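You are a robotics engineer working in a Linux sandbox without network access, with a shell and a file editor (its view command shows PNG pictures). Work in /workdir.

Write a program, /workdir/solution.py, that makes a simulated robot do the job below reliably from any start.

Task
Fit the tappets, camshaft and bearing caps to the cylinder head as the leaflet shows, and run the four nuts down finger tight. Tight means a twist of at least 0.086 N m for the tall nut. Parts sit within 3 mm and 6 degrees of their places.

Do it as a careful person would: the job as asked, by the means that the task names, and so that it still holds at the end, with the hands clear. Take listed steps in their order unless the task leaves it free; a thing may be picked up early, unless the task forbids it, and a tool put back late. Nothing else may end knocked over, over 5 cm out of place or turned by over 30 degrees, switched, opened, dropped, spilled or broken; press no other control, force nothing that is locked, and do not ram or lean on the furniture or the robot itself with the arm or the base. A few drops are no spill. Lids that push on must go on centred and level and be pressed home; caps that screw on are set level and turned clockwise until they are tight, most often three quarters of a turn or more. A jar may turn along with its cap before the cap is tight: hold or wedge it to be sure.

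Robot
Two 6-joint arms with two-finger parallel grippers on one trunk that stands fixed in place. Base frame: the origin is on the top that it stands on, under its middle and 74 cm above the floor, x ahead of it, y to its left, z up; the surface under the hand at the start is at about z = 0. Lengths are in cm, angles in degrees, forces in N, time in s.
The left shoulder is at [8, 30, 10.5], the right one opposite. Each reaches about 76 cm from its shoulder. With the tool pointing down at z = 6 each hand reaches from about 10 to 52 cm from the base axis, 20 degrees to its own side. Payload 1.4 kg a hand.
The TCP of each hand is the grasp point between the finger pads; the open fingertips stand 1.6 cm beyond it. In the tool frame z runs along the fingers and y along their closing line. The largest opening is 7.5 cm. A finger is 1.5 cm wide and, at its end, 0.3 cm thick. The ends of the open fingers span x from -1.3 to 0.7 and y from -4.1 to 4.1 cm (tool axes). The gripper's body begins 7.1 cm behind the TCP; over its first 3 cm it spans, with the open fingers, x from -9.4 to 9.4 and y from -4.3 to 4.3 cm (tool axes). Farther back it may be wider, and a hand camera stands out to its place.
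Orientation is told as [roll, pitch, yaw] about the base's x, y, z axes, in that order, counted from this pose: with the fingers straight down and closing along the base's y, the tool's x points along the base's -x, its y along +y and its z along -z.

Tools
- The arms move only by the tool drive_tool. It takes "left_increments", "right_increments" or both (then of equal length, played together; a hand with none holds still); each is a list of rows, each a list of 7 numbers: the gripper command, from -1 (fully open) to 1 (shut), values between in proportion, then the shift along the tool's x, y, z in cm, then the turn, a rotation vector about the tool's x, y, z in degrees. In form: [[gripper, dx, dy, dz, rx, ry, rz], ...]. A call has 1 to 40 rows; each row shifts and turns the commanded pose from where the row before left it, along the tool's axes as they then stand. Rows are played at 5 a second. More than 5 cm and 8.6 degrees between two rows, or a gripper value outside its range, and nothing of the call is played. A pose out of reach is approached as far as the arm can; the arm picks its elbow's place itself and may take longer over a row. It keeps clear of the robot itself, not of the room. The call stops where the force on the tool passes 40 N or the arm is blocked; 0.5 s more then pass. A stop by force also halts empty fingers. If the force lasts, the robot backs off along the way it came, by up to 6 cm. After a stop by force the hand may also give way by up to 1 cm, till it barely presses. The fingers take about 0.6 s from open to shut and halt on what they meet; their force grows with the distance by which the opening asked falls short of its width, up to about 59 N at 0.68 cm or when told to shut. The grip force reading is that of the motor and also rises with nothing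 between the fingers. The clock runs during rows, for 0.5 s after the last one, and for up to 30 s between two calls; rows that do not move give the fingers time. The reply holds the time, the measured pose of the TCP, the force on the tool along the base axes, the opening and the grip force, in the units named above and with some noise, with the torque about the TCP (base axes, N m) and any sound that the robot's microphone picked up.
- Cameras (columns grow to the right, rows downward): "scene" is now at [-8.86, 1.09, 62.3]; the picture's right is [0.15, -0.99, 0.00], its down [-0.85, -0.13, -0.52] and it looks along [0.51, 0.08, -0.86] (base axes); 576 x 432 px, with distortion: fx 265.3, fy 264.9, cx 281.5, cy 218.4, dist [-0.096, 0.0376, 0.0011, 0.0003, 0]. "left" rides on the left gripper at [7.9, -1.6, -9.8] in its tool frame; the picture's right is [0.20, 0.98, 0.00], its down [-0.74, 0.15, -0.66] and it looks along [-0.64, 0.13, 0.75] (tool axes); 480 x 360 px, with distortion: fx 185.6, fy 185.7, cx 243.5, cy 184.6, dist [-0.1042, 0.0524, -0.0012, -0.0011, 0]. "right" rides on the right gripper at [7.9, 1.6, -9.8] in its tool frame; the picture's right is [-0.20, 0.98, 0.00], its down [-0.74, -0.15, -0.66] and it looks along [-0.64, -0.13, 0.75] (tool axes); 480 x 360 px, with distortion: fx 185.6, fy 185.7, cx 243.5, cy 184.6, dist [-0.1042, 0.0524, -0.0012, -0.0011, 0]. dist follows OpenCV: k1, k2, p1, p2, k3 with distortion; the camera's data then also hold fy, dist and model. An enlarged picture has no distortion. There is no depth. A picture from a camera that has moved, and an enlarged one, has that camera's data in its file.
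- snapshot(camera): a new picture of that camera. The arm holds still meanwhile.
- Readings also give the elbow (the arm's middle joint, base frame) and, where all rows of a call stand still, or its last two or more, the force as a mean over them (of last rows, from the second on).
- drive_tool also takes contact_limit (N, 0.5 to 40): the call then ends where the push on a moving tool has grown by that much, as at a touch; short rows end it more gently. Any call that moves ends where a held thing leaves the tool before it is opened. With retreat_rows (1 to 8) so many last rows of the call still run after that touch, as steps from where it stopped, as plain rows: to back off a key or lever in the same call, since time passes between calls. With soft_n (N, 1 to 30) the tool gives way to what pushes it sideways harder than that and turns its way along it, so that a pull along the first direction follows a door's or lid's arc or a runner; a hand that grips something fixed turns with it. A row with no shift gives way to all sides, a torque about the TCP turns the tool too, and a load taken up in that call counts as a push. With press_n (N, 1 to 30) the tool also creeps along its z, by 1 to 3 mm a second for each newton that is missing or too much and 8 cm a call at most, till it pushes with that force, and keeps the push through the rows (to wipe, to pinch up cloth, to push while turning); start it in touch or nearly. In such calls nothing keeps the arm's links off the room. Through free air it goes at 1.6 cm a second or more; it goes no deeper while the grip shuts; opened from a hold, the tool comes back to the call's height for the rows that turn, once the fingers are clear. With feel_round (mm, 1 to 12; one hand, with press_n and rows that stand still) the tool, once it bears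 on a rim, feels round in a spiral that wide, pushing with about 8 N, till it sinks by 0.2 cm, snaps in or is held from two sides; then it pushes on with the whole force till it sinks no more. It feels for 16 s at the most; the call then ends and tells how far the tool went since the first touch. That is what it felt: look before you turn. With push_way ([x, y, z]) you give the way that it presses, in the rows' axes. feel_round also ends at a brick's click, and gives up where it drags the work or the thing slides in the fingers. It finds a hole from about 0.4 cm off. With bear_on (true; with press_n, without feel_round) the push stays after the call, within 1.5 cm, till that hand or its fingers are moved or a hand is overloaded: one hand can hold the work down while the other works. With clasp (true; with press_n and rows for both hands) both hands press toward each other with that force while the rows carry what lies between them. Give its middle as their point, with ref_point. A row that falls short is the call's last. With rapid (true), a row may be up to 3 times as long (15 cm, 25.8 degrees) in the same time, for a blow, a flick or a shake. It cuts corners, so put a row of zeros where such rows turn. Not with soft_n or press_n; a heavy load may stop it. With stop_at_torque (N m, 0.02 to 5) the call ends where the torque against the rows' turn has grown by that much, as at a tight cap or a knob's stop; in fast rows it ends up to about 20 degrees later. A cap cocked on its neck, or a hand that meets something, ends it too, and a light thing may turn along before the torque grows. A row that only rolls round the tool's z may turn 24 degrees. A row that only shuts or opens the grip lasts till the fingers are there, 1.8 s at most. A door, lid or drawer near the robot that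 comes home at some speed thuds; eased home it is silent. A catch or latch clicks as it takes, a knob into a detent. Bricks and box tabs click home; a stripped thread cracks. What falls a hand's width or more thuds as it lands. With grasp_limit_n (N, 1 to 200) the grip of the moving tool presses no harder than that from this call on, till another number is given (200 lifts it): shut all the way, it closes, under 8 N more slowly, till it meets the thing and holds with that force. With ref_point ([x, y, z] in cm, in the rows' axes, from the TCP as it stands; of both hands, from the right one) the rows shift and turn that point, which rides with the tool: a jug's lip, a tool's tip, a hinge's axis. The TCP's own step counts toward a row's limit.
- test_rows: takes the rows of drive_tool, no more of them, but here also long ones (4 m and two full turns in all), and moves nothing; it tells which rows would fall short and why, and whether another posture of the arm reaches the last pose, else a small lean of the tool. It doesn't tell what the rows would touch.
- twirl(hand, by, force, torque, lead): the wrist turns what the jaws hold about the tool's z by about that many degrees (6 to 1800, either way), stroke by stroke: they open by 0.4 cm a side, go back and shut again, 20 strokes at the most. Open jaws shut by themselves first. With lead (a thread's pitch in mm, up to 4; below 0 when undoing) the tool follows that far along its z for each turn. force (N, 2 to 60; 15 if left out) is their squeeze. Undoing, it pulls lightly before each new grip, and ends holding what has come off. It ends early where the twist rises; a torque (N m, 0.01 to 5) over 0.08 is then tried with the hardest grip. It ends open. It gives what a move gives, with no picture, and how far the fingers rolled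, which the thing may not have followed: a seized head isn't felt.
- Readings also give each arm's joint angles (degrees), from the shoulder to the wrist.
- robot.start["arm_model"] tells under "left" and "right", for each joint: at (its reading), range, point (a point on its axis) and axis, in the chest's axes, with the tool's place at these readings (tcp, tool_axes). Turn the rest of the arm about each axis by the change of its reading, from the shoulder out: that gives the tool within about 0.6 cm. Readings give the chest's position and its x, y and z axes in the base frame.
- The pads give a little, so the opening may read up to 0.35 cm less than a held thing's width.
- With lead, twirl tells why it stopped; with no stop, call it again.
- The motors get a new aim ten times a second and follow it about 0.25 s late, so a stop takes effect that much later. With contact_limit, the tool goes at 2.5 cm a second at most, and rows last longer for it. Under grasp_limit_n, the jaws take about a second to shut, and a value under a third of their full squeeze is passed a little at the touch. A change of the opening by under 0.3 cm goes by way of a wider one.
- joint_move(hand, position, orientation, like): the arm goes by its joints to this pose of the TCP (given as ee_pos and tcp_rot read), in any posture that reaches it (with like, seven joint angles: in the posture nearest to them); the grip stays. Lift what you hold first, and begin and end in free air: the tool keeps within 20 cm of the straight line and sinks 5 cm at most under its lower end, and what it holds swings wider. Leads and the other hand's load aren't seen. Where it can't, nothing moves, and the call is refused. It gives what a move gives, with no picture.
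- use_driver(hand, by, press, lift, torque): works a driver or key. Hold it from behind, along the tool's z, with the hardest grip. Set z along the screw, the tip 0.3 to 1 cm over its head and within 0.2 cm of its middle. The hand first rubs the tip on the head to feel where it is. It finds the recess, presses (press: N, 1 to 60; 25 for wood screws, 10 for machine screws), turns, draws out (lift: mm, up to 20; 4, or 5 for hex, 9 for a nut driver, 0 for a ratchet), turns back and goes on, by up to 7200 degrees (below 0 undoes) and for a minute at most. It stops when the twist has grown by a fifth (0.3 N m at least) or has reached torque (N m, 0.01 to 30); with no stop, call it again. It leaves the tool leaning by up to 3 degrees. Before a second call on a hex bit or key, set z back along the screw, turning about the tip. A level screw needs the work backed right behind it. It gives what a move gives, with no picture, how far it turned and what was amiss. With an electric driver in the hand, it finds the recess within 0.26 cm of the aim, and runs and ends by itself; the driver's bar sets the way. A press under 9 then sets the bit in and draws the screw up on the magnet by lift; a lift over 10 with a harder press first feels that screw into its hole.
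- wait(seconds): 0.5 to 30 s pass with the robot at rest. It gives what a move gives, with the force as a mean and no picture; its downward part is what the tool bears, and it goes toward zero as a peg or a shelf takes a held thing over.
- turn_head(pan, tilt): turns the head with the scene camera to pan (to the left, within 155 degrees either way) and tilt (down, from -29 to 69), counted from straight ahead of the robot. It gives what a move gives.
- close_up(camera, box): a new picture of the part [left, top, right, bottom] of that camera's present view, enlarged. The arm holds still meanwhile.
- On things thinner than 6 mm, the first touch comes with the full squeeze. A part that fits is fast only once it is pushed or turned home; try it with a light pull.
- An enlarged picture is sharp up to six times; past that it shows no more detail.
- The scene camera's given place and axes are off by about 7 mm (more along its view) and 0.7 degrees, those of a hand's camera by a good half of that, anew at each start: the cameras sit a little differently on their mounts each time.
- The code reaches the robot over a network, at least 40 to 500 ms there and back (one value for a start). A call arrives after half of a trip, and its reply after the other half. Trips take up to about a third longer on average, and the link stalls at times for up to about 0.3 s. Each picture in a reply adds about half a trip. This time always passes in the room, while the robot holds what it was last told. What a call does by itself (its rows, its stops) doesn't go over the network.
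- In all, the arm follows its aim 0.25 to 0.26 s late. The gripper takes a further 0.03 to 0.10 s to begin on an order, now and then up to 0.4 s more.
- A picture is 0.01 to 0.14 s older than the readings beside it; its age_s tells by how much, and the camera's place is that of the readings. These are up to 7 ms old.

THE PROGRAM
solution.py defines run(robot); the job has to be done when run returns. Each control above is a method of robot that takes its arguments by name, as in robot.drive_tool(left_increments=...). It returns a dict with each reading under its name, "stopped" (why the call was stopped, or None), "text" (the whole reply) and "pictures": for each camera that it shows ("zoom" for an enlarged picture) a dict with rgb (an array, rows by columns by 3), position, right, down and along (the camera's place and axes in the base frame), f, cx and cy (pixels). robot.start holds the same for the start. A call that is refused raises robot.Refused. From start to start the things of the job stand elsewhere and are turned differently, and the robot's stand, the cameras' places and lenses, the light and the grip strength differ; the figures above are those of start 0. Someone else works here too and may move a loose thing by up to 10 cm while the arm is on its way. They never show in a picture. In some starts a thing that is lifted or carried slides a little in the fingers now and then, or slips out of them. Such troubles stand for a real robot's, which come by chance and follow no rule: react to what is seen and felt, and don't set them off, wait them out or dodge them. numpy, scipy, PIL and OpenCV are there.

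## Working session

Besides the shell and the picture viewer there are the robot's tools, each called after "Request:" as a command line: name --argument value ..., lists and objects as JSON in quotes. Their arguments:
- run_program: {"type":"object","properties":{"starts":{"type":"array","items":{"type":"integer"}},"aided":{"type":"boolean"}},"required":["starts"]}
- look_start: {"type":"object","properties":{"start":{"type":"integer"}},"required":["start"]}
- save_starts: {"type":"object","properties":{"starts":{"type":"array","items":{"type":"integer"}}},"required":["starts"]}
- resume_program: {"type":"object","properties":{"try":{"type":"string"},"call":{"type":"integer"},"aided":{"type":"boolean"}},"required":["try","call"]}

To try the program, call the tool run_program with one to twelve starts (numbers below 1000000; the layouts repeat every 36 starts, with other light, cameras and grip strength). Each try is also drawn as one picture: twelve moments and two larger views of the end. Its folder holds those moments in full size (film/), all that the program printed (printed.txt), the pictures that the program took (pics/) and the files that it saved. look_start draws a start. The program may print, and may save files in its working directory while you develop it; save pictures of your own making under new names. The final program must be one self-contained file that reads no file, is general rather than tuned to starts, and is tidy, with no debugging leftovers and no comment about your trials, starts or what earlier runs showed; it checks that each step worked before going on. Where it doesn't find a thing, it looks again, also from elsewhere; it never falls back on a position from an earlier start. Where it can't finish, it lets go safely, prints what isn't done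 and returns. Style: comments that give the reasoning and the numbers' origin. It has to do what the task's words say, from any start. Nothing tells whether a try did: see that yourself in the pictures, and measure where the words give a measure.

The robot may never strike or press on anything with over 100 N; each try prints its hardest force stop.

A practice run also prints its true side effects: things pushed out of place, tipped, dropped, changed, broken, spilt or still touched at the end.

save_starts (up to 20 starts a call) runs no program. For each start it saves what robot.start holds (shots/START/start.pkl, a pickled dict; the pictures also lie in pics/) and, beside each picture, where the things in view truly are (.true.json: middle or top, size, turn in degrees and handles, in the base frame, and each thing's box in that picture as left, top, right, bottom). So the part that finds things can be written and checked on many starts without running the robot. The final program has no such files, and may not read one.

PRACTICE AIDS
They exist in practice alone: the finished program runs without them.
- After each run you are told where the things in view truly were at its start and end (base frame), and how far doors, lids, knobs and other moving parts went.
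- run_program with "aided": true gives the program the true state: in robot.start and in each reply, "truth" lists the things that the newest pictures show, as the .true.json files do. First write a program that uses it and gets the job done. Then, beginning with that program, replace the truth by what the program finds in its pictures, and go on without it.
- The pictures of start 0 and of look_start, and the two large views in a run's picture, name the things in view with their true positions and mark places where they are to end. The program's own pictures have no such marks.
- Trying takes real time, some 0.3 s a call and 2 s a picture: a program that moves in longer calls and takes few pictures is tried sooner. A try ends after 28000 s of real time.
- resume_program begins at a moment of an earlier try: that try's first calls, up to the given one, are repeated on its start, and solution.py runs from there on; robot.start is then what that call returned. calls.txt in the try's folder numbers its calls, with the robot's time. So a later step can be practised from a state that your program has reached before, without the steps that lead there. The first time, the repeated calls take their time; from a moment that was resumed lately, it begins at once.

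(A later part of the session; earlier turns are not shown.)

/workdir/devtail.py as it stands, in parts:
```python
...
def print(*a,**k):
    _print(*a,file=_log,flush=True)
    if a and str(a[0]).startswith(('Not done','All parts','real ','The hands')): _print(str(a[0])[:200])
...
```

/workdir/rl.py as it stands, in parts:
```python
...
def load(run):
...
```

```bash
cd /workdir && cat rl.py | head -60; cat > /tmp/q.py <<'E'
import pickle,glob,sys
def items(f):
    with open(f,'rb') as h:
        while True:
            try: yield pickle.load(h)
            except EOFError: return
seen=set()
for f in ['runs/020_start17/log.pkl']:
    for it in items(f):
        if it[0]=='test_rows':
            print(len(list(it[1].values())[0]), it[2].keys(), it[2]['text'][:700]); print()
E
python3 /tmp/q.py | head -50; grep -h "would meet" runs/*/dev.txt | sed 's/.*(row [0-9]*: \([^;]*\);.*/\1/' | sort | uniq -c; grep -c "would meet" runs/*/dev.txt | grep -v ":0"
```

```text
"""run logs: rl.py RUN n n n  -> fits at these calls drawn to v/a.png"""
from dev import *
import cv2
G=load_src(); globals().update(G)
def runpath(r): return r if os.path.isdir(r) else glob.glob('/workdir/runs/%s*_start%s'%tuple(r.split(':')))[0]
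def unpack(r):
    r=dict(r)
    if r.get('pictures'): r['pictures']={k:dict(p,rgb=cv2.imdecode(p['rgb'],1)) for k,p in r['pictures'].items()}
    return r
def load(run):
    calls,fits=[],[]
    with open(runpath(run)+'/log.pkl','rb') as f:
        while True:
            try: x=pickle.load(f)
            except Exception: break
            if x[0]=='fit': fits.append(dict(x[2],n=x[1]))
            else: calls.append(x)
    return calls,fits
MODELS={'large tappet':Tappet('large tappet',1.45),'small tappet':Tappet('small tappet',1.2),'nut':Nut(),'cap':Cap(),'camshaft':Camshaft(),'Head':Head(),'Leaflet':Leaflet()}
def view_at(calls,n):
    p=unpack(calls[n][2])['pictures']; return View(p.get('zoom') or list(p.values())[0])
def fit_view(calls,f):
    n=f['n']
    while not calls[n][2].get('pictures'): n-=1
    v=view_at(calls,n); v.pose=f['pose']; m=MODELS[f['name']]
    return v,(plain(m) if f['plain'] else m),[Solid(c,p) for c,p in f['screens']]
def show(items,cols=3,scale=1.2,raw=False):
    imgs,labels=[],[]
    for run,ns in items:
        calls,fits=load(run)
        for n in ns:
            F=[f for f in fits if f['n']==n]
            if F:
                f=max(F,key=lambda f:f['score']); v,m,s=fit_view(calls,f)
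                im=draw(v,m,f['T'],s,scale,G) if not raw else cv2.resize(v.rgb,None,fx=scale,fy=scale); labels.append('%s %d %s %.2f'%(run,n,f['name'],f['score']))
            else: im=cv2.resize(view_at(calls,n).rgb,None,fx=scale,fy=scale); labels.append('%s %d'%(run,n))
            imgs.append(cv2.resize(im,(int(480*scale),int(360*scale)),interpolation=cv2.INTER_AREA))
    sheet('/workdir/v/a.png',imgs,cols,labels)
if __name__=='__main__':
    items=[]; raw=False; scale=1.1; cols=3
    for a in sys.argv[1:]:
        if a=='raw': raw=True
        elif a.startswith('x'): scale=float(a[1:])
        elif a.startswith('c'): cols=int(a[1:])
        elif ':' in a: items.append((a,[]))
        else: items[-1][1].append(int(a))
    show(items,cols,scale,raw)
7 dict_keys(['stopped', 'text', 'every row is in reach', 'truth', 'pictures']) every row is in reach

7 dict_keys(['stopped', 'text', 'every row is in reach', 'truth', 'pictures']) every row is in reach

7 dict_keys(['stopped', 'text', 'right hand would fall short', 'truth', 'pictures']) right hand would fall short: row 5, 6, 7 (row 5: the arm would meet the robot's body; short by 2.2 cm and 6.0 degrees; another posture of the arm reaches the last pose)

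7 dict_keys(['stopped', 'text', 'right hand would fall short', 'truth', 'pictures']) right hand would fall short: row 5, 6, 7 (row 5: the arm would meet the robot's body; short by 1.7 cm and 4.0 degrees; another posture of the arm reaches the last pose)

7 dict_keys(['stopped', 'text', 'right hand would fall short', 'truth', 'pictures']) right hand would fall short: row 5, 6, 7 (row 5: the arm would meet the robot's body; short by 3.4 cm and 10.0 degrees; another posture of the arm reaches the last pose)

7 dict_keys(['stopped', 'text', 'right hand would fall short', 'truth', 'pictures']) right hand would fall short: row 5, 6, 7 (row 5: the arm would meet the robot's body; short by 2.1 cm and 6.0 degrees; another posture of the arm reaches the last pose)

7 dict_keys(['stopped', 'text', 'right hand would fall short', 'truth', 'pictures']) right hand would fall short: row 5, 6, 7 (row 5: the arm would meet the robot's body; short by 0.6 cm and 1.0 degrees; another posture of the arm reaches the last pose)

7 dict_keys(['stopped', 'text', 'right hand would fall short', 'truth', 'pictures']) right hand would fall short: row 5, 6, 7 (row 5: the arm would meet the robot's body; short by 3.6 cm and 11.0 degrees; another posture of the arm reaches the last pose)

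7 dict_keys(['stopped', 'text', 'right hand would fall short', 'truth', 'pictures']) right hand would fall short: row 6, 7 (row 6: the arm would meet the robot's body; short by 9.3 cm and 29.0 degrees; another posture of the arm reaches the last pose)

7 dict_keys(['stopped', 'text', 'right hand would fall short', 'truth', 'pictures']) right hand would fall short: row 6, 7 (row 6: the arm would meet the robot's body; short by 8.7 cm and 18.0 degrees; no clear posture reaches the last pose from here; it does with the tool turned by [0.0, -15.0, -1.0] degrees about the base axes)

7 dict_keys(['stopped', 'text', 'right hand would fall short', 'truth', 'pictures']) right hand would fall short: row 6, 7 (row 6: the arm would meet the robot's body; short by 8.4 cm and 17.0 degrees; another posture of the arm reaches the last pose)

7 dict_keys(['stopped', 'text', 'right hand would fall short', 'truth', 'pictures']) right hand would fall short: row 5, 6, 7 (row 5: the arm would meet the robot's body; short by 2.1 cm and 7.0 degrees; another posture of the arm reaches the last pose)

7 dict_keys(['stopped', 'text', 'right hand would fall short', 'truth', 'pictures']) right hand would fall short: row 5, 6, 7 (row 5: the arm would meet the robot's body; short by 0.8 cm and 3.0 degrees; another posture of the arm reaches the last pose)

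7 dict_keys(['stopped', 'text', 'right hand would fall short', 'truth', 'pictures']) right hand would fall short: row 5, 6, 7 (row 5: the arm would meet the robot's body; short by 0.9 cm and 2.0 degrees; another posture of the arm reaches the last pose)

7 dict_keys(['stopped', 'text', 'right hand would fall short', 'truth', 'pictures']) right hand would fall short: row 6, 7 (row 6: the arm would meet the robot's body; short by 7.0 cm and 12.0 degrees; no clear posture reaches the last pose from here; it does with the tool turned by [-4.0, -14.0, -1.0] degrees about the base axes)

7 dict_keys(['stopped', 'text', 'right hand would fall short', 'truth', 'pictures']) right hand would fall short: row 6, 7 (row 6: the arm would meet the robot's body; short by 9.2 cm and 21.0 degrees; another posture of the arm reaches the last pose)

7 dict_keys(['stopped', 'text', 'right hand would fall short', 'truth', 'pictures']) right hand would fall short: row 6, 7 (row 6: the arm would meet the robot's body; short by 6.7 cm and 12.0 degrees; another posture of the arm reaches the last pose)

7 dict_keys(['stopped', 'text', 'right hand would fall short', 'truth', 'pictures']) right hand would fall short: row 5, 6, 7 (row 5: the arm would meet the robot's body; short by 2.6 cm and 9.0 degrees; another posture of the arm reaches the last pose)

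7 dict_keys(['stopped', 'text', 'right hand would fall short', 'truth', 'pictures']) right hand would fall short: row 5, 6, 7 (row 5: the arm would meet the robot's body; short by 1.4 cm and 5.0 degrees; another posture of the arm reaches the last pose)

7 dict_keys(['stopped', 'text', 'right hand would fall short', 'truth', 'pictures']) right hand would fall short: row 6, 7 (row 6: the arm would meet the robot's body; short by 8.0 cm and 16.0 degrees; another posture of the arm reaches the last pose)

7 dict_keys(['stopped', 'text', 'right hand would fall short', 'truth', 'pictures']) right hand would fall short: row 5, 6, 7 (row 5: the arm would meet the robot's body; short by 3.0 cm and 12.0 degrees; another posture of the arm reaches the last pose)

7 dict_keys(['stopped', 'text', 'right hand would fall short', 'truth', 'pictures']) right hand would fall short: row 6, 7 (row 6: the arm would meet the robot's body; short by 6.2 cm and 10.0 degrees; another posture of the arm reaches the last pose)

7 dict_keys(['stopped', 'text', 'right hand would fall short', 'truth', 'pictures']) right hand would fall short: row 6, 7 (row 6: the arm would meet the robot's body; short by 4.2 cm and 6.0 degrees; no clear posture reaches the last pose from here; it does with the tool turned by [11.0, 11.0, 1.0] degrees about the base axes)

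7 dict_keys(['stopped', 'text', 'right hand would fall short', 'truth', 'pictures']) right hand would fall short: row 6, 7 (row 6: the arm would meet the robot's body; short by 8.4 cm and 28.0 degrees; another posture of the arm reaches the last pose)

7 dict_keys(['stopped', 'text', 'right hand would fall short', 'truth', 'pictures']) right hand would fall short: row 5, 6, 7 (row 5: the arm would meet the robot's body; short by 1.7 cm and 7.0 degrees; another posture of the arm reaches the last pose)

      6 the arm would meet the other arm
     16 the arm would meet the robot's body
runs/020_start14/dev.txt:6
runs/020_start17/dev.txt:16Traceback (most recent call last):
  File "/tmp/q.py", line 11, in <module>
    print(len(list(it[1].values())[0]), it[2].keys(), it[2]['text'][:700]); print()
    ~~~~~^^^^^^^^^^^^^^^^^^^^^^^^^^^^^^^^^^^^^^^^^^^^^^^^^^^^^^^^^^^^^^^^^
BrokenPipeError: [Errno 32] Broken pipe
```

```bash
cd /workdir && grep -n -v "sees" runs/020_start14/dev.txt | cut -c1-260 | grep -B4 -A3 "would meet"; echo; grep -n -v "sees" runs/020_start13/dev.txt | cut -c1-260 | sed -n 28,110p
```

```text
99:   156 peck err [ 0.03 -0.03 -0.77] [ 0.02  0.13  0.19] F [-1.00 -0.00  2.00] op 2.27 52.3
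100:   156 seat err [ 0.03 -0.03 -0.07] [ 0.02  0.13  0.19] F [-1.00 -0.00  2.00] op 2.27 52.3
103:160 t168    seat off [ 0.00 -0.01 -0.05] [ 0.17 -0.09 -0.00] [('small b', [21.0, -5.1, 7.3], 141.0, 0)]
104:164 t172 move small tappet right 4.86 [ 0.75 14.48 -0.05] the small tappet at -9.6 cm lean 15.00 [ 99.00  37.00  75.00  48.00  84.00 -25.00] [ 25.00 -33.00 134.00  63.00  99.00  35.00] 
105:   166 !! ['right hand out of reach, approached as far as the arm can: row 29 (row 29: the arm would meet the other arm; short by 1.9 cm and 3.0 degrees)']
106:Setback: the right arm was stopped on its way.
107:166 t180 TROUBLE at ['step', 'fit_next', 'bring', 'pick', 'travel'] [('left', array([ 25.82,  36.88,  15.87])), ('right', array([  5.55,  13.53,   7.84]))] 
108:   167 !! ['right hand out of reach, approached as far as the arm can: row 5 (row 5: the arm would meet the other arm; short by 0.4 cm and 1.0 degrees)']
109:171 t190 move small tappet right 5.14 [ 0.75 14.48 -0.05] the small tappet at -9.6 cm lean 15.00 [ 99.00  37.00  75.00  48.00  84.00 -25.00] [ 25.00 -33.00 134.00  63.00  99.00  35.00] 
110:   173 !! ['right hand out of reach, approached as far as the arm can: row 30 (row 30: the arm would meet the other arm; short by 2.7 cm and 4.0 degrees)']
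111:Setback: the right arm was stopped on its way.
112:173 t198 TROUBLE at ['step', 'fit_next', 'bring', 'pick', 'travel'] [('left', array([ 25.82,  36.88,  15.87])), ('right', array([  3.56,  13.53,   7.45]))] 
113:   174 !! ['right hand out of reach, approached as far as the arm can: row 2 (row 2: the arm would meet the other arm; short by 0.3 cm and 1.0 degrees)']
114:181 t205 move small tappet right 5.66 [ 0.75 14.48 -0.05] the small tappet at -9.6 cm lean 22.00 [ 102.00   38.00   74.00   56.00  110.00   67.00] [ 32.00 -38.00 136.00  62.00 105.00  41.00] 
115:   183 !! ['right hand out of reach, approached as far as the arm can: row 29 (row 29: the arm would meet the other arm; short by 0.9 cm and 0.0 degrees)']
116:Setback: the right arm was stopped on its way.
117:183 t213 TROUBLE at ['step', 'fit_next', 'bring', 'pick', 'travel'] [('left', array([ 25.82,  36.88,  15.87])), ('right', array([  3.83,  14.03,   8.04]))] 
118:   184 !! ['right hand out of reach, approached as far as the arm can: row 3 (row 3: the arm would meet the other arm; short by 1.4 cm and 2.0 degrees)']
119:195 t221 move small tappet right 5.78 [ 0.75 14.48 -0.05] the small tappet at -9.6 cm lean 22.00 [ 96.00  34.00  80.00  47.00  72.00 -56.00] [ 32.00 -38.00 136.00  62.00 105.00  41.00] 
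122:   201 down err [-0.19  0.20  0.82] [ 0.30 -0.51 -0.15] F [-0.00 -0.00  2.00] op 3.95 0.1
123:   202 shut err [-0.18  0.21  0.79] [ 0.30 -0.50 -0.15] F [-1.00 -1.00  2.00] op 2.27 51.7

74:   111 hover err [ 0.01 -0.02 -0.36] [ 0.18  0.91  0.17] F [ 4.00  6.00  1.00] op 2.77 53.4
75:   114 peck err [-0.09 -0.04 -0.16] [-0.23 -0.28 -0.02] F [ 4.00  6.00  6.00] op 2.77 52.8
79:   123 hover err [ 0.04  0.00 -0.03] [-0.07 -0.21  0.04] F [ 5.00  8.00  2.00] op 2.77 52.6
80:   125 peck err [ 0.12  0.07 -0.61] [-0.16 -0.50  0.10] F [ 6.00  8.00  2.00] op 2.77 52.7
81:   126 seat err [ 0.07  0.05 -0.12] [-0.24 -0.40  0.10] F [ 3.00  6.00  0.00] op 2.77 53.1
84:130 t173    seat off [ 0.00  0.05 -0.11] [ 0.12  0.54 -0.00] [('large b', [31.0, 2.9, 7.3], 17.0, 0)]
85:134 t177 move small tappet right 4.39 [ 40.33 -27.86  -0.09] the small tappet at -9.6 cm lean 8.00 [   4.00   21.00  101.00   50.00   90.00    2.00] [45.00 22.00 84.00 66.00 90.00 -2.00] 
88:   140 down err [-0.08 -0.08  0.01] [-0.11  0.37 -0.14] F [ 1.00 -0.00  2.00] op 3.97 0.1
89:   141 shut err [-0.12 -0.10 -0.02] [ 0.13  0.47  0.15] F [ 0.00 -2.00  3.00] op 2.26 53.0
90:   142 lifted  F [-0.00 -1.00 -4.00] op 2.26 53.6
95:   149 hover err [-0.03 -0.00 -0.16] [-0.13  0.29 -0.11] F [ 4.00  4.00  2.00] op 2.26 52.8
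96:   150 peck err [ 0.00  0.03 -0.69] [-0.14 -0.11 -0.11] F [ 4.00  4.00  2.00] op 2.26 53.0
97:   150 seat err [ 0.00  0.03  0.11] [-0.14 -0.11 -0.11] F [ 4.00  4.00  2.00] op 2.26 53.0
100:154 t198    seat off [-0.02 -0.02 -0.12] [ 0.34  0.30 -0.00] [('small b', [31.0, -4.3, 7.3], -82.0, 0)]
101:157 t202 move small tappet left 4.51 [18.63 13.81 -0.02] the small tappet at 9.6 cm lean 8.00 [-53.00  -9.00 135.00  46.00  88.00  -5.00] [-33.00   6.00 105.00  60.00  91.00  14.00] 
104:Setback: the hand met something at the small tappet.
105:163 t210 TROUBLE at ['step', 'fit_next', 'bring', 'pick'] [('left', array([ 18.52,  13.90,   3.59])), ('right', array([ 25.85, -37.59,  16.73]))] 
106:167 t216 move small tappet left 4.95 [18.68 13.63 -0.03] the small tappet at 9.6 cm lean 8.00 [-54.00  -9.00 135.00  45.00  90.00   8.00] [-33.00   6.00 105.00  60.00  91.00  14.00] 
109:   173 down err [ 0.05 -0.04 -0.16] [ 0.13  0.55  0.07] F [-0.00 -0.00  2.00] op 3.97 0.2
110:   174 shut err [ 0.01 -0.00 -0.21] [ 0.14  0.65 -0.06] F [ 0.00 -1.00  3.00] op 2.26 53.5
111:   175 lifted  F [-1.00 -0.00 -4.00] op 2.26 52.5
116:   183 hover err [ 0.04 -0.00  0.04] [ 0.02 -0.11 -0.03] F [ 0.00  1.00  1.00] op 2.26 52.7
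117:   184 peck err [ 0.01 -0.04 -0.69] [ 0.16  0.10 -0.29] F [ 1.00  1.00  2.00] op 2.26 53.0
118:   184 seat err [ 0.01 -0.04  0.06] [ 0.16  0.10 -0.29] F [ 1.00  1.00  2.00] op 2.26 53.0
121:188 t238    seat off [-0.01 -0.02 -0.12] [-0.27  0.43 -0.00] [('small b', [31.0, 14.9, 7.3], 140.0, 0)]
122:190 t241 move camshaft left 4.22 [ 44.10   4.35   3.52] the camshaft lean 26.02 [-38.00  23.00  98.00  31.00  91.00  56.00] [-52.00  -1.00 111.00  42.00  85.00  44.00] 
125:   196 down err [-0.03  0.04 -0.12] [ 0.18 -0.01  0.24] F [ 3.00 -4.00  3.00] op 3.36 0.0
126:   197 shut err [ 0.01  0.04 -0.13] [ 0.11  0.02  0.28] F [-0.00 -1.00  2.00] op 1.73 52.9
127:   198 lifted  F [-4.00  3.00 -9.00] op 1.73 52.9
129:   200 !! ['stopped in row 8 (left hand): the held thing left the tool; the commanded pose is now the measured one']
130:Setback: a part slipped out of the fingers.
131:200 t255 TROUBLE at ['step', 'fit_next', 'bring', 'insert', 'travel', 'glide', 'drive'] [('left', array([ 34.71,   5.06,  20.29])), ('right', array([ 25.86, -37.59,  16.73]))] 
142:216 t268 survey: missing [] head [ 31.05   5.28] 0.13 cpu 29.63 
143:      cap [ 14.14   8.41   0.83] yaw -178 tilt 0 (array([ 0.04, -0.09, -0.07]), -178.0, 0)
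144:      cap [ 42.02  30.74   0.82] yaw -97 tilt 0 (array([-0.08, -0.06, -0.08]), 83.0, 0)
145:      nut [ 20.87  26.35   0.71] yaw 116 tilt 0 (array([-0.03, -0.05,  0.01]), 176.0, 0)
146:      nut [ 38.20  44.11   0.70] yaw 90 tilt 0 (array([-0.20, -0.09, -0.00]), -30.0, 0)
147:      nut [ 37.01 -17.49   0.70] yaw 79 tilt 0 (array([ 0.01,  0.01, -0.00]), 139.0, 0)
148:      nut [ 43.55 -15.81   0.69] yaw 139 tilt 0 (array([-0.05, -0.01, -0.01]), -159.0, 0)
149:      camshaft [ 39.28   3.17   1.99] yaw 89 tilt 139 (array([-0.02, -0.43, -0.11]), -91.0, 138)
150:Setback: no hand can bring the camshaft.
151:216 t268 TROUBLE at ['step', 'fit_next'] [('left', array([ 26.11,  36.79,  16.80])), ('right', array([ 25.86, -37.59,  16.73]))] 
162:229 t278 patches (array([ 38.71,   4.66,   7.00]), np.float64(65.2), np.float64(16.0)) (array([35.39, -5.47,  7.00]), np.float64(7.3), np.float64(6.0)) (array([ 33.48,  13.00,  11.00]), np.float64(3.8), np.float64(4.3)) (array([40.91, -7.71,  1.20]), np.fl
205:258 t446 viewpoint left 472 ['camshaft'] 
210:265 t456 viewpoint left 261 ['camshaft'] 
215:272 t467 viewpoint right 228 ['camshaft'] 
220:279 t474 viewpoint left 141 ['camshaft'] 
223:283 t481 viewpoint left 115 ['camshaft'] 
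228:290 t492 viewpoint right 105 ['camshaft'] 
233:297 t503 viewpoint right 93 ['camshaft'] 
238:304 t512 viewpoint left 89 ['camshaft'] 
243:311 t522 viewpoint left 87 ['camshaft'] 
248:318 t533 viewpoint left 80 ['camshaft'] 
249:320 t538 survey: missing ['camshaft'] head [ 31.05   5.28] 0.13 cpu 184.27 
250:      cap [ 14.14   8.41   0.83] yaw -178 tilt 0 (array([ 0.04, -0.09, -0.07]), -178.0, 0)
251:      cap [ 42.02  30.74   0.82] yaw -97 tilt 0 (array([-0.08, -0.06, -0.08]), 83.0, 0)
252:      nut [ 20.87  26.34   0.71] yaw 117 tilt 0 (array([-0.03, -0.06,  0.01]), 176.0, 0)
253:      nut [ 38.20  44.11   0.69] yaw 90 tilt 0 (array([-0.20, -0.09, -0.01]), -30.0, 0)
254:      nut [ 37.01 -17.49   0.70] yaw 138 tilt 0 (array([ 0.01,  0.01,  0.00]), 139.0, 0)
255:      nut [ 43.55 -15.81   0.69] yaw 140 tilt 0 (array([-0.05, -0.01, -0.01]), -159.0, 0)
256:Setback: a camshaft is not to be found.
257:320 t538 TROUBLE at ['step', 'fit_next'] [('left', array([ 25.97,  37.18,  17.00])), ('right', array([ 26.04, -37.72,  16.79]))] 
267:332 t539 patches (array([ 38.74,   4.66,   7.00]), np.float64(65.1), np.float64(16.0)) (array([35.41, -5.48,  7.00]), np.float64(7.3), np.float64(6.0)) (array([ 33.49,  13.00,  11.00]), np.float64(3.8), np.float64(4.3)) (array([ 41.78,  15.70,   1.20]), np
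310:361 t717 viewpoint left 467 ['camshaft'] 
311:364 t724 viewpoint right 252 ['camshaft'] 
316:371 t736 viewpoint right 160 ['camshaft'] 
321:378 t750 viewpoint right 136 ['camshaft'] 
326:385 t761 viewpoint left 117 ['camshaft'] 
331:392 t772 viewpoint left 97 ['camshaft'] 
336:399 t784 viewpoint left 94 ['camshaft'] 
341:406 t794 viewpoint left 85 ['camshaft'] 
346:413 t806 viewpoint left 85 ['camshaft'] 
351:420 t816 viewpoint left 84 ['camshaft'] 
356:426 t823 survey: missing ['camshaft'] head [ 31.06   5.28] 0.14 cpu 355.97 
357:      cap [ 14.14   8.40   0.83] yaw -178 tilt 0 (array([ 0.04, -0.10, -0.07]), -178.0, 0)
358:      cap [ 42.02  30.74   0.82] yaw -97 tilt 0 (array([-0.08, -0.06, -0.08]), 83.0, 0)
359:      nut [ 20.87  26.34   0.72] yaw 117 tilt 0 (array([-0.03, -0.06,  0.02]), 176.0, 0)
360:      nut [ 38.20  44.11   0.70] yaw 90 tilt 0 (array([-0.20, -0.09, -0.00]), -30.0, 0)
361:      nut [ 37.02 -17.49   0.70] yaw 138 tilt 0 (array([ 0.02,  0.01,  0.00]), 139.0, 0)
362:      nut [ 43.56 -15.81   0.70] yaw 140 tilt 0 (array([-0.04, -0.01, -0.00]), -159.0, 0)
363:Setback: a camshaft is not to be found.
364:426 t823 TROUBLE at ['step', 'fit_next'] [('left', array([ 25.93,  37.30,  16.81])), ('right', array([ 25.98, -37.62,  16.51]))] 
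375:439 t824 patches (array([ 40.87,   4.83,   4.50]), np.float64(71.8), np.float64(16.7)) (array([35.40, -5.48,  7.00]), np.float64(7.4), np.float64(6.0)) (array([ 33.47,  13.00,  11.00]), np.float64(3.8), np.float64(4.3)) (array([ 41.33,  15.69,   1.20]), np
```

```bash
cd /workdir && sed -n 130,204p runs/020_start13/dev.txt | cut -c1-200; python3 rl.py raw x1.2 c2 020:13 212 214 218 228
```

```text
Setback: a part slipped out of the fingers.
200 t255 TROUBLE at ['step', 'fit_next', 'bring', 'insert', 'travel', 'glide', 'drive'] [('left', array([ 34.71,   5.06,  20.29])), ('right', array([ 25.86, -37.59,  16.73]))] 
     208 scene sees camshaft  0.36 370 
     210 scene sees cap rank 0 merit 0.73 covered 1.00 0.77 186 
     210 scene sees nut rank 0 merit 0.24 covered 0.24 0.30 94 
     211 scene sees cap rank 0 merit 0.84 covered 1.00 0.88 186 
     211 scene sees nut rank 0 merit 0.26 covered 0.30 0.32 94 
     212 scene sees nut rank 0 merit 0.88 covered 1.00 0.96 94 
     213 scene sees nut rank 0 merit 0.91 covered 1.00 0.99 94 
     214 scene sees nut rank 0 merit 0.89 covered 1.00 0.96 94 
     215 scene sees nut rank 0 merit 0.88 covered 1.00 0.96 94 
     216 scene sees camshaft  0.67 167 
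216 t268 survey: missing [] head [ 31.05   5.28] 0.13 cpu 29.63 
      cap [ 14.14   8.41   0.83] yaw -178 tilt 0 (array([ 0.04, -0.09, -0.07]), -178.0, 0)
      cap [ 42.02  30.74   0.82] yaw -97 tilt 0 (array([-0.08, -0.06, -0.08]), 83.0, 0)
      nut [ 20.87  26.35   0.71] yaw 116 tilt 0 (array([-0.03, -0.05,  0.01]), 176.0, 0)
      nut [ 38.20  44.11   0.70] yaw 90 tilt 0 (array([-0.20, -0.09, -0.00]), -30.0, 0)
      nut [ 37.01 -17.49   0.70] yaw 79 tilt 0 (array([ 0.01,  0.01, -0.00]), 139.0, 0)
      nut [ 43.55 -15.81   0.69] yaw 139 tilt 0 (array([-0.05, -0.01, -0.01]), -159.0, 0)
      camshaft [ 39.28   3.17   1.99] yaw 89 tilt 139 (array([-0.02, -0.43, -0.11]), -91.0, 138)
Setback: no hand can bring the camshaft.
216 t268 TROUBLE at ['step', 'fit_next'] [('left', array([ 26.11,  36.79,  16.80])), ('right', array([ 25.86, -37.59,  16.73]))] 
     219 scene sees camshaft  0.37 350 
     221 scene sees cap rank 0 merit 0.73 covered 1.00 0.76 186 
     221 scene sees nut rank 0 merit 0.24 covered 0.24 0.30 94 
     222 scene sees cap rank 0 merit 0.86 covered 1.00 0.90 186 
     222 scene sees nut rank 0 merit 0.27 covered 0.30 0.32 94 
     223 scene sees nut rank 0 merit 0.89 covered 1.00 0.97 94 
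     224 scene sees nut rank 0 merit 0.91 covered 1.00 0.99 94 
     225 scene sees nut rank 0 merit 0.89 covered 1.00 0.97 94 
     226 scene sees nut rank 0 merit 0.88 covered 1.00 0.95 94 
     227 scene sees camshaft  0.68 170 
229 t278 patches (array([ 38.71,   4.66,   7.00]), np.float64(65.2), np.float64(16.0)) (array([35.39, -5.47,  7.00]), np.float64(7.3), np.float64(6.0)) (array([ 33.48,  13.00,  11.00]), np.float64(3.8
     230 scene sees camshaft fallen rank merit 0.19 overlap 0.22 0.52 293 
     230 scene sees camshaft fallen rank merit 0.28 overlap 0.34 0.51 290 
     230 scene sees camshaft fallen rank merit 0.29 overlap 0.26 0.72 186 
     230 scene sees camshaft fallen rank merit 0.02 overlap 0.02 0.76 87 
     230 scene sees camshaft fallen rank merit 0.18 overlap 0.21 0.51 272 
     231 scene sees camshaft fallen rank merit 0.07 overlap 0.07 0.62 185 
     231 scene sees camshaft fallen rank merit 0.00 overlap 0.00 0.59 116 
     231 scene sees camshaft fallen rank merit 0.08 overlap 0.08 0.57 239 
     231 scene sees camshaft fallen rank merit 0.00 overlap 0.00 0.60 76 
     231 scene sees camshaft fallen rank merit 0.53 overlap 0.77 0.54 330 
     232 scene sees camshaft fallen rank merit 0.02 overlap 0.02 0.48 259 
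     232 scene sees camshaft fallen rank merit 0.00 overlap 0.00 0.57 237 
     232 scene sees camshaft fallen rank merit 0.29 overlap 0.35 0.50 238 
     232 scene sees camshaft fallen rank merit 0.00 overlap 0.00 0.65 147 
     232 scene sees camshaft fallen rank merit 0.60 overlap 1.00 0.65 106 
     233 scene sees camshaft fallen rank merit 0.00 overlap 0.00 0.75 21 
     233 scene sees camshaft fallen rank merit 0.00 overlap 1.00 0.00 0 
     233 scene sees camshaft fallen rank merit 0.29 overlap 0.33 0.56 153 
     233 scene sees camshaft fallen rank merit 0.12 overlap 0.13 0.68 27 
     233 scene sees camshaft fallen rank merit 0.00 overlap 0.00 0.70 50 
     234 scene sees camshaft fallen rank merit 0.00 overlap 0.00 0.75 26 
     234 scene sees camshaft fallen rank merit 0.00 overlap 0.00 0.00 0 
     234 scene sees camshaft fallen rank merit 0.00 overlap 0.00 0.59 60 
     234 scene sees camshaft fallen rank merit 0.00 overlap 0.00 0.56 90 
     234 scene sees camshaft fallen rank merit 0.00 overlap 1.00 0.00 0 
     235 scene sees camshaft fallen rank merit 0.44 overlap 1.00 0.45 365 
     235 scene sees camshaft fallen rank merit 0.48 overlap 1.00 0.49 367 
     235 scene sees camshaft fallen rank merit 0.52 overlap 1.00 0.53 365 
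     235 scene sees camshaft fallen rank merit 0.51 overlap 1.00 0.52 358 
     237 right sees Head  0.82 194 [-0.05 -0.14 -0.18] [-0.04  0.17  0.00]
     238 right sees camshaft confirm 0.52 0.52 305 [-0.15  0.18 -0.28] [ 0.28 -0.68 -0.54]
     241 left sees Head  0.82 204 [ 0.10 -0.01 -0.11] [-0.05  0.24  0.02]
     242 left sees camshaft confirm 0.62 0.52 302 [-1.90 -0.22 -1.06] [  1.71 -26.77  -1.45]
     245 left sees Head  0.88 206 [ 0.06 -0.06  0.07] [-0.17  0.10 -0.12]
     246 left sees camshaft confirm 0.49 0.37 296 [ 1.15  0.13  0.30] [-0.01  2.74  1.42]
     246 left sees camshaft confirm 0.46 0.46 227 [ 3.75  1.88 -0.74] [   4.55 -174.16   -2.26]
     246 left sees camshaft confirm 0.45 0.43 254 [-1.25  3.87 -3.20] [  2.29 -87.40  11.55]
     249 left sees Head  0.88 180 [ 0.09  0.02 -0.04] [-0.01  0.06 -0.02]
     250 left sees camshaft confirm 0.48 0.39 249 [ 1.03  0.46 -0.43] [ 1.45 -7.90  1.43]
     250 left sees camshaft confirm 0.44 0.37 210 [ 1.09  1.07 -0.63] [   1.84 -112.69   -1.42]
     250 left sees camshaft confirm 0.45 0.41 186 [-1.24  3.90 -3.35] [  2.78 -88.00  12.04]
     255 scene sees camshaft  0.66 168 
```

View /workdir/v/a.png

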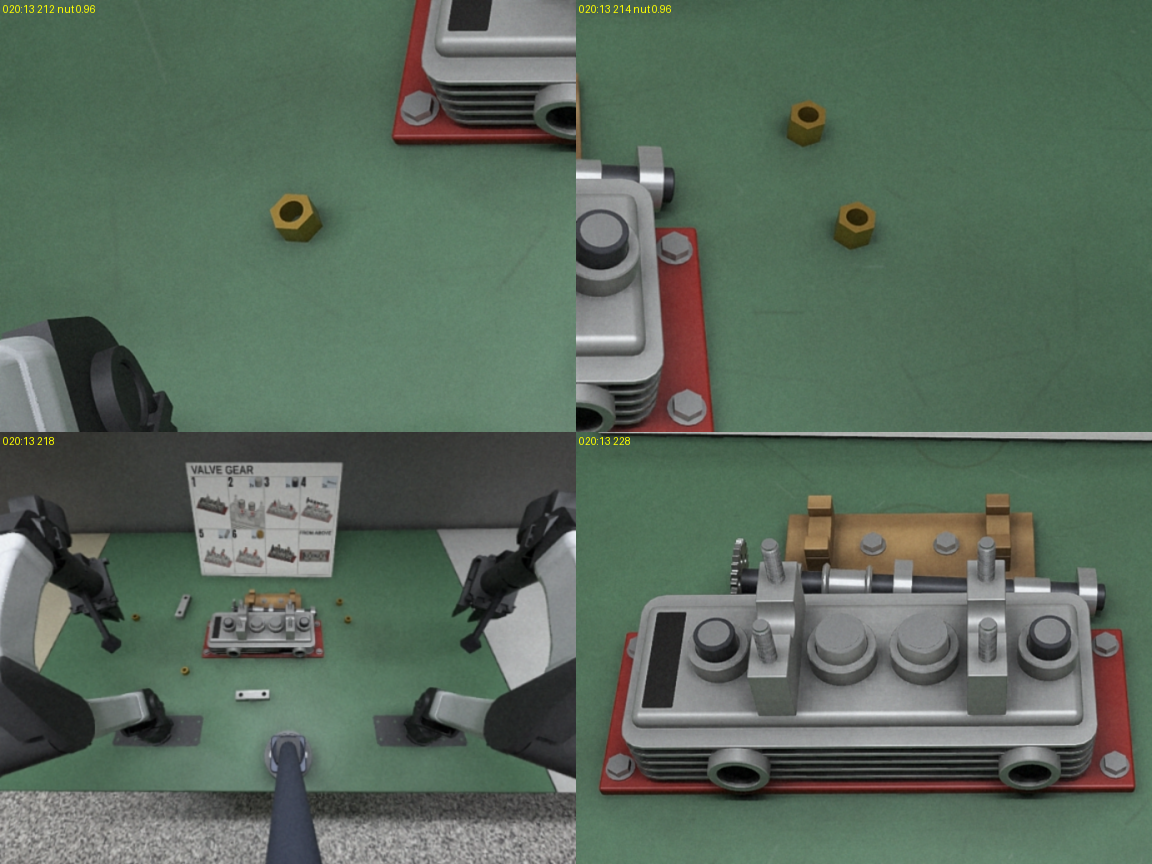

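```bash
cd /workdir && cat t16.py; cat dev.py | head -50; cat ed.py; cat ev.py
```

```text
from dev import *
G=load_src('i'); globals().update(G)
def cell(n):
    r=FakeRobot(n); c=Planner(r); v=c.eyes['scene'].develop(r.start['pictures']['scene'])
    fit=head_in(v,c.head_model); c.calibration=Calibration(c.eyes,levelled(v.pose@fit.T)); c.mat=mat_in(v)
    M={'large bright tappet':c.large,'small black tappet':c.small,'tall nut':c.nut,'bearing cap':c.cap,'camshaft':c.camshaft}
    seen=[]
    for cam in ('scene','left','right'):
      for t in json.load(open(f'shots/{n}/pics/000_{cam}.true.json'))['things']:
        if t['centre'] in seen: continue
        seen.append(t['centre'])
        if t['name']=='leaflet': c.leaflet=flat_pose(*t['centre'][:2],0,t['yaw']+90)
        elif t['name']=='camshaft':
            if t['centre'][2]>3.5: T=c.head@REST@flat_pose(0,0,0,0)
            else: T=lying(c.camshaft,c.camshaft.on_mat(t['tilt']*SG),t['yaw']+90,t['centre'])
            c.parts.append(Part(c.camshaft,T)); c.ct=t
        elif t['name'] in M: c.parts.append(Part(M[t['name']],flat_pose(*t['centre'][:2],0,t['yaw']+90)))
    return c
SG=1
if __name__=='__main__':
  for n in map(int,sys.argv[1:]):
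    c=cell(n); t0=time.time(); out=[]
    steps=[(c.large,[pose((0,y,6.45)) for y in (-2.4,2.4)]),(c.small,[pose((0,y,6.45)) for y in (-9.6,9.6)]),(c.camshaft,[pose((0,0,10))]),(c.cap,[pose((0,y,10)) for y in (-6,6)]),(c.nut,[pose((x,y,12.6)) for x in (-2.8,2.8) for y in (-6,6)])]
    for m,places in steps:
        while places:
            P=[p for p in c.parts if p.model is m and not p.fitted]
            if not P: c.parts.append(Part(m,c.head@places.pop())); c.parts[-1].fitted=True; out.append('?'); continue
            goals=[c.head@p for p in places]
            mv=[(c.plan(p,goals),p) for p in P]; mv=[x for x in mv if x[0]]
            if mv: move,p=min(mv,key=lambda x:x[0].cost)
            else: move,p=None,P[0]
            if not move or move.cost>2*MOVE+2:
                lies=[m.on_mat(r) for r in range(-50,91,20)] if m is c.camshaft else [np.eye(4)]
                move=c.plan(p,goals,c.slots(p,200 if m is c.camshaft else 50,lies))
            if not move: out.append(m.name[:3]+' NONE'); p.rests=c.head@places.pop(); p.fitted=True; continue
            out.append('%s%s%.1f%s'%(m.name[:3],move.arm.side[0].upper(),move.cost,'>' if move.goal is None else ''))
            p.rests=move.end
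            if move.goal is not None: places.pop(move.goal); p.fitted=True
    print(n,c.head[:2,3].round(),'%.0f'%yaw_of(c.head[:3,0]),' '.join(out),'%.0fs'%(time.time()-t0),flush=True)
import pickle, json, glob, sys, os, time
import numpy as np
np.set_printoptions(precision=2,suppress=True,linewidth=200)
def load_src(upto='z'):
    g={}
    src=''.join(open(f).read() for f in sorted(glob.glob('/workdir/src/*.py')) if os.path.basename(f)[0]<=upto)
    open('/tmp/_src.py','w').write(src)
    exec(compile(src,'/tmp/_src.py','exec'),g)
    return {k:v for k,v in g.items() if not k.startswith('__')}
def draw(view,model,T,screens=(),scale=2,g=None,img=None,color=None):
    import cv2
    s=g['Sampled'](view,model,T,screens)
    if img is None: img=cv2.resize(view.rgb,None,fx=scale,fy=scale,interpolation=cv2.INTER_CUBIC).clip(0,255).astype(np.uint8)
    if len(s.points)==0: return img
    off,found=g['find_edges'](view,s,2.5)
    for p,a,o,f in zip(s.pixels,s.along,off,found):
        c=color or ((0,255,255) if f>0.3 and abs(o)<1 else (255,0,255))
        q=(p+0.5)*scale-0.5
        cv2.line(img,tuple(np.rint((q-a*2)*16).astype(int)),tuple(np.rint((q+a*2)*16).astype(int)),c,1,cv2.LINE_AA,4)
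    return img
def sheet(out,imgs,cols=2,labels=None):
    from PIL import Image, ImageDraw
    w=max(i.shape[1] for i in imgs); h=max(i.shape[0] for i in imgs)
    W=Image.new('RGB',(w*cols,h*((len(imgs)+cols-1)//cols))); d=ImageDraw.Draw(W)
    for k,i in enumerate(imgs):
        W.paste(Image.fromarray(np.clip(i,0,255).astype(np.uint8)),((k%cols)*w,(k//cols)*h))
        if labels: d.text(((k%cols)*w+3,(k//cols)*h+3),str(labels[k]),fill=(255,255,0))
    W.save(out)
def picture(path):
    from PIL import Image
    d=json.load(open(path.replace('.png','.json'))); d['rgb']=np.array(Image.open(path).convert('RGB')); return d
def run_pics(run):
    """[(call number, camera, picture)]"""
    import re
    calls={}
    for l in open(f'{run}/calls.txt'):
        m=re.match(r'\s*(\d+)',l)
        if m: calls[int(m.group(1))]=l
    out=[]
    for f in sorted(glob.glob(f'{run}/pics/*.png')):
        n=int(os.path.basename(f).split('_')[0]); k=os.path.basename(f)[:-4].split('_')[1]
        if n==0: continue
        if k=='zoom': k=[c for c in ('left','right','scene') if c in calls.get(n,'')][0]
        out.append((n,k,f))
    return out
class FakeRobot:
    def test_rows(s,**k): return {"text":""}
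    def __init__(s,n):
        s.start=pickle.load(open(f'/workdir/shots/{n}/start.pkl','rb'))
def sub(f,a,b,cnt=1):
    f='/workdir/src/'+f if not f.startswith('/') else f
    s=open(f).read(); assert a in s,(f,a)
    assert cnt==0 or s.count(a)==1,('ambiguous',f,a,s.count(a))
    open(f,'w').write(s.replace(a,b))
"""ev.py 019 : drops and setbacks of a batch"""
import sys,glob,os,re
for d in sorted(glob.glob('/workdir/runs/%s_start*'%sys.argv[1]),key=lambda d:int(d.split('start')[1])):
    if len(sys.argv)>2 and d.split('start')[1] not in sys.argv[2:]: continue
    f=d+'/dev.txt' if os.path.exists(d+'/dev.txt') else d+'/printed.txt'
    print('==',os.path.basename(d)); last=None; k=0; n='0'
    for l in open(f):
        m=re.match(r'\s*(\d+) ',l)
        if m: n=m.group(1)
        if 'slipped out' in l and last and 'INJECT' in last: continue
        if re.search('INJECT|Setback|confirmed|Traceback|Error|All parts|Not done',l) or ('!!' in l and 'torque grew' not in l):
            l=l.strip()[:150]
            if l!=last:
                k+=1
                if k<16: print('  ',n,l)
            last=l
```

```bash
cd /workdir && cat src/b_vision.py
```

```text
# ---------------------------------------------------------------- pictures and edge fitting

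class View:
    """An undistorted picture. `read` is the camera's pose as the robot tells it."""

    def __init__(self, picture):
        self.rgb = np.asarray(picture["rgb"], np.float32)
        self.f, self.c = float(picture["f"]), np.array([picture["cx"], picture["cy"]], float)
        self.c -= 0.5  # cx and cy count from the corner of the first pixel
        if "dist" in picture:
            lens = np.array([[self.f, 0, self.c[0]], [0, picture["fy"], self.c[1]], [0, 0, 1]])
            ideal = np.array([[self.f, 0, self.c[0]], [0, self.f, self.c[1]], [0, 0, 1]])
            self.rgb = cv2.undistort(self.rgb, lens, np.asarray(picture["dist"], float), None, ideal)
        axes = np.array([picture["right"], picture["down"], picture["along"]], float).T
        self.read = pose(picture["position"], Rotation.from_matrix(axes).as_matrix())
        self.size = np.array(self.rgb.shape[1::-1])
        self._soft = {}

    def soft(self, sigma):
        if sigma not in self._soft:
            self._soft[sigma] = cv2.GaussianBlur(self.rgb, (0, 0), sigma)
        return self._soft[sigma]

    def pixel(self, points):
        """Pixels of points in the camera's axes."""
        return self.c + self.f * points[..., :2] / np.maximum(points[..., 2:], 1e-3)

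    def ray(self, pixels):
        pixels = np.asarray(pixels, float)
        return np.concatenate([(pixels - self.c) / self.f, np.ones(pixels.shape[:-1] + (1,))], -1)

    def inside(self, pixels, border=0):
        return ((pixels >= border) & (pixels <= self.size - 1 - border)).all(-1)

    def colours(self, pixels, sigma=0.7):
        flat = pixels.reshape(-1, pixels.shape[-2], 2).astype(np.float32)
        got = cv2.remap(self.soft(sigma), flat, None, cv2.INTER_LINEAR, borderMode=cv2.BORDER_REPLICATE)
        return got.reshape(pixels.shape[:-1] + (3,))


# What is expected across an edge, as weights on the relative change of red, green and blue toward
# its inner side. Relative changes are the same under any brightness and colour cast.
ANY = np.zeros(3)
BRIGHT = np.ones(3) / 3
DARK = -BRIGHT
RED = np.array([0.6, -0.6, 0.0])
BRASS = np.array([0.7, 0.0, -0.7])
NOT_GREEN = np.array([1.0, -1.6, 0.6])


class Edges:
    """Sample points on the edges of a model: place, direction, inner side, expected change, label."""

    def __init__(self):
        self.parts = []

    def add(self, points, tangents, inner, kind, label):
        n = len(points)
        if n:
            full = [np.broadcast_to(np.asarray(v, float), (n, 3)) for v in (points, tangents, inner, kind)]
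            self.parts.append((np.concatenate(full, 1), [label] * n))

    def line(self, a, b, inner, kind, label, step):
        a, b = np.asarray(a, float), np.asarray(b, float)
        n = max(1, int(np.linalg.norm(b - a) / step))
        self.add(a + np.outer((np.arange(n) + 0.5) / n, b - a), unit(b - a), inner, kind, label)

    def circle(self, centre, radius, kind, label, n, axis=Z, keep=None):
        """`keep` picks samples by their outward direction."""
        out = ring_points((0, 0, 0), 1.0, n, axis, 0.1)
        if keep is not None:
            out = out[keep(out)]
        self.add(np.asarray(centre) + radius * out, np.cross(axis, out), -out, kind, label)

    def flanks(self, a, b, radius, eye, kind, label, step):
        """The two outlines of a cylinder from a to b."""
        a, b = np.asarray(a, float), np.asarray(b, float)
        axis = unit(b - a)
        toward = (eye - a) - axis * ((eye - a) @ axis)
        cos = min(radius / max(np.linalg.norm(toward), 1e-6), 1.0)
        for side in (-1, 1):
            out = cos * unit(toward) + side * np.sqrt(1 - cos ** 2) * np.cross(axis, unit(toward))
            self.line(a + radius * out, b + radius * out, -out, kind, label, step)

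    def prism(self, outline, z0, z1, eye, outer, crease, label, step, trim=0.08):
        """An upright prism over a counter-clockwise outline: `outer` on its contour, `crease` inside it."""
        corners = np.c_[np.asarray(outline, float), np.zeros(len(outline))]
        along = unit(np.roll(corners, -1, 0) - corners)
        out = np.cross(along, Z)
        seen = ((eye - corners) * out).sum(1) > 0
        for i, a in enumerate(corners):
            a0, b0 = a + trim * along[i], corners[(i + 1) % len(corners)] - trim * along[i]
            for z, face_seen, inward in ((z1, eye[2] > z1, -Z), (z0, eye[2] < z0, Z)):
                if face_seen != seen[i]:
                    self.line(a0 + z * Z, b0 + z * Z, -out[i] if face_seen else inward, outer, label, step)
                elif face_seen and crease is not None:
                    self.line(a0 + z * Z, b0 + z * Z, -out[i], crease, label + " crease", step)
            if seen[i] != seen[i - 1] and z1 - z0 > 4 * trim:
                self.line(a + (z0 + trim) * Z, a + (z1 - trim) * Z, along[i] if seen[i] else -along[i - 1],
                          outer, label, step)

    def drop(self, unwanted):
        for i, (data, labels) in enumerate(self.parts):
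            keep = ~unwanted(data[:, :3])
            self.parts[i] = (data[keep], labels[:keep.sum()])

    def include(self, other, T):
        for data, labels in other.parts:
            p, t, s = apply(T, data[:, :3]), data[:, 3:6] @ T[:3, :3].T, data[:, 6:9] @ T[:3, :3].T
            self.parts.append((np.c_[p, t, s, data[:, 9:]], labels))

    def arrays(self):
        data = np.concatenate([p[0] for p in self.parts])
        return data[:, :3], data[:, 3:6], data[:, 6:9], data[:, 9:], np.concatenate([p[1] for p in self.parts])


class Sampled:
    """The edge samples of a model that a view shows, for the model at T in the camera's axes."""

    def __init__(self, view, model, T, screens):
        eye = inv(T)[:3, 3]
        points, tangents, inner, kinds, labels = model.edges(eye).arrays()
        q = apply(T, points)
        keep = (q[:, 2] > 2) & view.inside(view.pixel(q), 3)
        # A sample lies on its own body, so that body is shrunk a little; other things are grown.
        for solid in model.solids:
            keep[keep] = ~solid.hides(eye, points[keep], -0.06)
        for solid in screens:
            keep[keep] = ~solid.hides(np.zeros(3), q[keep], 0.1)
        self.points, self.kinds, self.labels, q = points[keep], kinds[keep], labels[keep], q[keep]
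        self.pixels = view.pixel(q)
        self.along = unit(view.pixel(q + 0.01 * tangents[keep] @ T[:3, :3].T) - self.pixels)
        across = self.along[:, ::-1] * [1, -1]
        inward = view.pixel(q + 0.01 * inner[keep] @ T[:3, :3].T) - self.pixels
        self.normals = across * np.where((across * inward).sum(1) < 0, -1, 1)[:, None]
        # How far each sample moves across its edge, in pixels, for a nudge of the model.
        g = view.f / q[:, 2:] * np.c_[self.normals, -(self.normals * q[:, :2]).sum(1) / q[:, 2]] @ T[:3, :3]
        self.jacobian = np.c_[g, np.cross(self.points, g)]


def strength(change, kinds):
    """0 to 1: how well relative colour changes match what is expected; 4 % a pixel counts half."""
    signed = np.maximum((change * kinds).sum(-1), 0)
    s = np.where(np.abs(kinds).sum(-1) > 0, signed, np.sqrt((change ** 2).mean(-1)))
    return s / (s + 0.04)


def find_edges(view, s, reach):
    """For each sample the offset across its edge (px) of the likeliest edge within reach, and its strength."""
    step = max(0.5, reach / 10)
    sigma = 0.7 if step < 0.8 else 1.2 if step < 1.6 else 2.0
    offsets = np.arange(-np.ceil(reach / step) - 4, np.ceil(reach / step) + 5) * step
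    grid = s.pixels[:, None] + offsets[None, :, None] * s.normals[:, None]
    colour = sum(view.colours(grid + k * s.along[:, None], sigma) for k in (-1.2, 0, 1.2)) / 3
    # Dividing by a wide mean, not by the pixel itself, keeps the edge from creeping to its dark side.
    level = cv2.blur(colour, (9, 1), borderType=cv2.BORDER_REPLICATE) + 20
    slope = np.gradient(colour, step, axis=1)
    match = strength(slope / level * (sigma / 0.7) ** 0.5, s.kinds[:, None])
    peak = np.zeros_like(match, bool)
    peak[:, 3:-3] = (match[:, 3:-3] >= match[:, 2:-4]) & (match[:, 3:-3] > match[:, 4:-2])
    merit = np.where(peak, match ** 2 * np.exp(-2 * (offsets / reach) ** 2), 0)
    rows, best = np.arange(len(merit)), merit.argmax(1).clip(3, len(offsets) - 4)
    found = np.where(merit[rows, best] > 0, match[rows, best], 0)
    # The place itself is the peak of the plain slope, taken along the colour change that was found.
    plain = (slope * unit(slope[rows, best])[:, None]).sum(-1)
    for _ in range(2):
        best += np.stack([plain[rows, best + k] for k in (-1, 0, 1)]).argmax(0) - 1
    a, b, c = (plain[rows, best + k] for k in (-1, 0, 1))
    return offsets[best] + step * np.clip(0.5 * (a - c) / np.minimum(a - 2 * b + c, -1e-6), -0.5, 0.5), found


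class Fit:
    """A model's pose T in the camera's axes, with what the picture alone tells of it (info)."""

    def __init__(self, T, info=None, labels=(), hits=()):
        self.T, self.info = T, np.zeros((6, 6)) if info is None else info
        self.labels, self.hits = np.asarray(labels, str), np.asarray(hits, float)
        self.count = len(self.hits)
        self.score = float(self.hits.mean()) if self.count else 0.0
        self.merit = self.score * self.count / (self.count + 8)  # a few samples may match by chance

    def share(self, word):  # dev
        mine = np.char.find(self.labels, word) >= 0  # dev
        return (float(self.hits[mine].mean()) if mine.any() else 0.0), int(mine.sum())  # dev


def best_of(fits):
    return max(fits, key=lambda fit: fit.merit)


def fit_edges(view, model, T, prior, reach=6.0, screens=(), expected=None):
    """Pull the model onto the picture's edges, searching ever less widely.

    The prior holds it to `expected` (T if None); screens are solids in the camera's axes that hide it.
    """
    expected = T if expected is None else expected
    reaches = [2.5, 2.5]
    while reaches[0] < reach:
        reaches.insert(0, reaches[0] * 1.5)
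    for width in reaches:
        s = Sampled(view, model, T, screens)
        if len(s.points) < 8:
            return Fit(T)
        offset, found = find_edges(view, s, width)
        scale, d, pull = 0.3 * width, np.zeros(6), gap(T, expected)
        for _ in range(5):
            near = 1 / (1 + ((offset - s.jacobian @ d) / scale) ** 2)
            # Neighbouring samples share their errors, so each counts as if it were 1 px off.
            w = found ** 2 * near ** 2 / max(1.0, scale) ** 2
            info = s.jacobian.T @ (w[:, None] * s.jacobian)
            d = np.linalg.solve(info + prior, s.jacobian.T @ (w * offset) + prior @ pull)
        T = nudge(T, d)
    hits = np.clip(found / 0.5, 0, 1) * np.exp(-0.5 * ((offset - s.jacobian @ d) / 1.0) ** 2)
    return Fit(T, info, s.labels, hits)


def best_shifts(view, model, T, reach, screens=(), count=1):
    """The shifts in the picture (px), within reach, that lay the model's edges best on the picture's."""
    s = Sampled(view, model, T, screens)
    if len(s.points) < 8:
        return [(0.0, np.zeros(2))]
    pick = slice(None, None, 1 + len(s.points) // 300)
    step = 2 if reach < 30 else 3 if reach < 70 else int(reach / 20)
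    image = view.soft(0.6 * step)
    level = view.soft(4.0) + 20
    gx, gy = np.gradient(image, axis=1) / level, np.gradient(image, axis=0) / level
    axis = np.arange(-int(reach // step), int(reach // step) + 1) * step
    shifts = np.stack(np.meshgrid(axis, axis), -1).reshape(-1, 2)
    at = np.rint(s.pixels[pick][:, None] + shifts).astype(int)
    ok = view.inside(at)
    u, v = np.clip(at, 0, view.size - 1).transpose(2, 0, 1)
    n = s.normals[pick][:, None, None]
    across = gx[v, u] * n[..., 0] + gy[v, u] * n[..., 1]
    lengthwise = gy[v, u] * n[..., 0] - gx[v, u] * n[..., 1]
    aligned = (across ** 2).sum(-1) / ((across ** 2 + lengthwise ** 2).sum(-1) + 1e-9)
    score = (strength(1.5 * across, s.kinds[pick][:, None]) * aligned ** 2 * ok).mean(0)
    best = []
    for _ in range(count):
        i = score.argmax()
        best.append((float(score[i]), shifts[i].astype(float)))
        score[np.linalg.norm(shifts - shifts[i], axis=1) < 3 * step] = 0
    return best


def swung(view, T, shift, point=(0, 0, 0)):
    """T as it would be if the camera were turned so that the model's point moves by shift pixels."""
    q = apply(T, point)
    a, b = unit(q), unit(view.ray(view.pixel(q) + shift))
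    return pose(R=turn(np.cross(a, b))) @ T


def search(view, model, guesses, prior, reach, screens=(), tries=4, point=(0, 0, 0), thorough=False):
    """The best fit from any of the guessed poses (camera's axes), each moved by up to `reach` cm.

    The prior may be a function of the guess.
    """
    starts = []
    for T in guesses:
        pixels = reach * view.f / np.linalg.norm(apply(T, point))
        for score, shift in best_shifts(view, model, T, pixels, screens, 2):
            starts.append((score, swung(view, T, shift, point), T))
    starts.sort(key=lambda start: -start[0])
    fits = []
    for _, T, guess in starts[:tries]:
        held = prior(guess) if callable(prior) else prior
        fits.append((fit_edges(view, model, T, held, 8.0, screens, guess), held, guess))
    fit, held, guess = max(fits, key=lambda entry: entry[0].merit)
    return polish(view, model, fit, held, screens, guess) if thorough else fit


def polish(view, model, fit, prior, screens, expected):
    """Rims that lie close together can trap a fit: start it again a little nearer, farther and tilted."""
    for _ in range(2):
        middle, first = apply(fit.T, model.middle), fit
        front = middle - unit(middle)
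        starts = [pose(share * middle) for share in (-0.025, 0.025)]
        starts += [pose(front, about(axis, 5)) @ pose(-front) for axis in (X, -X, Y, -Y)]
        fits = [fit_edges(view, model, start @ fit.T, prior, 3.0, screens, expected) for start in starts]
        fit = best_of([fit] + fits)
        if fit.merit < first.merit + 0.02:
            break
    return fit
```

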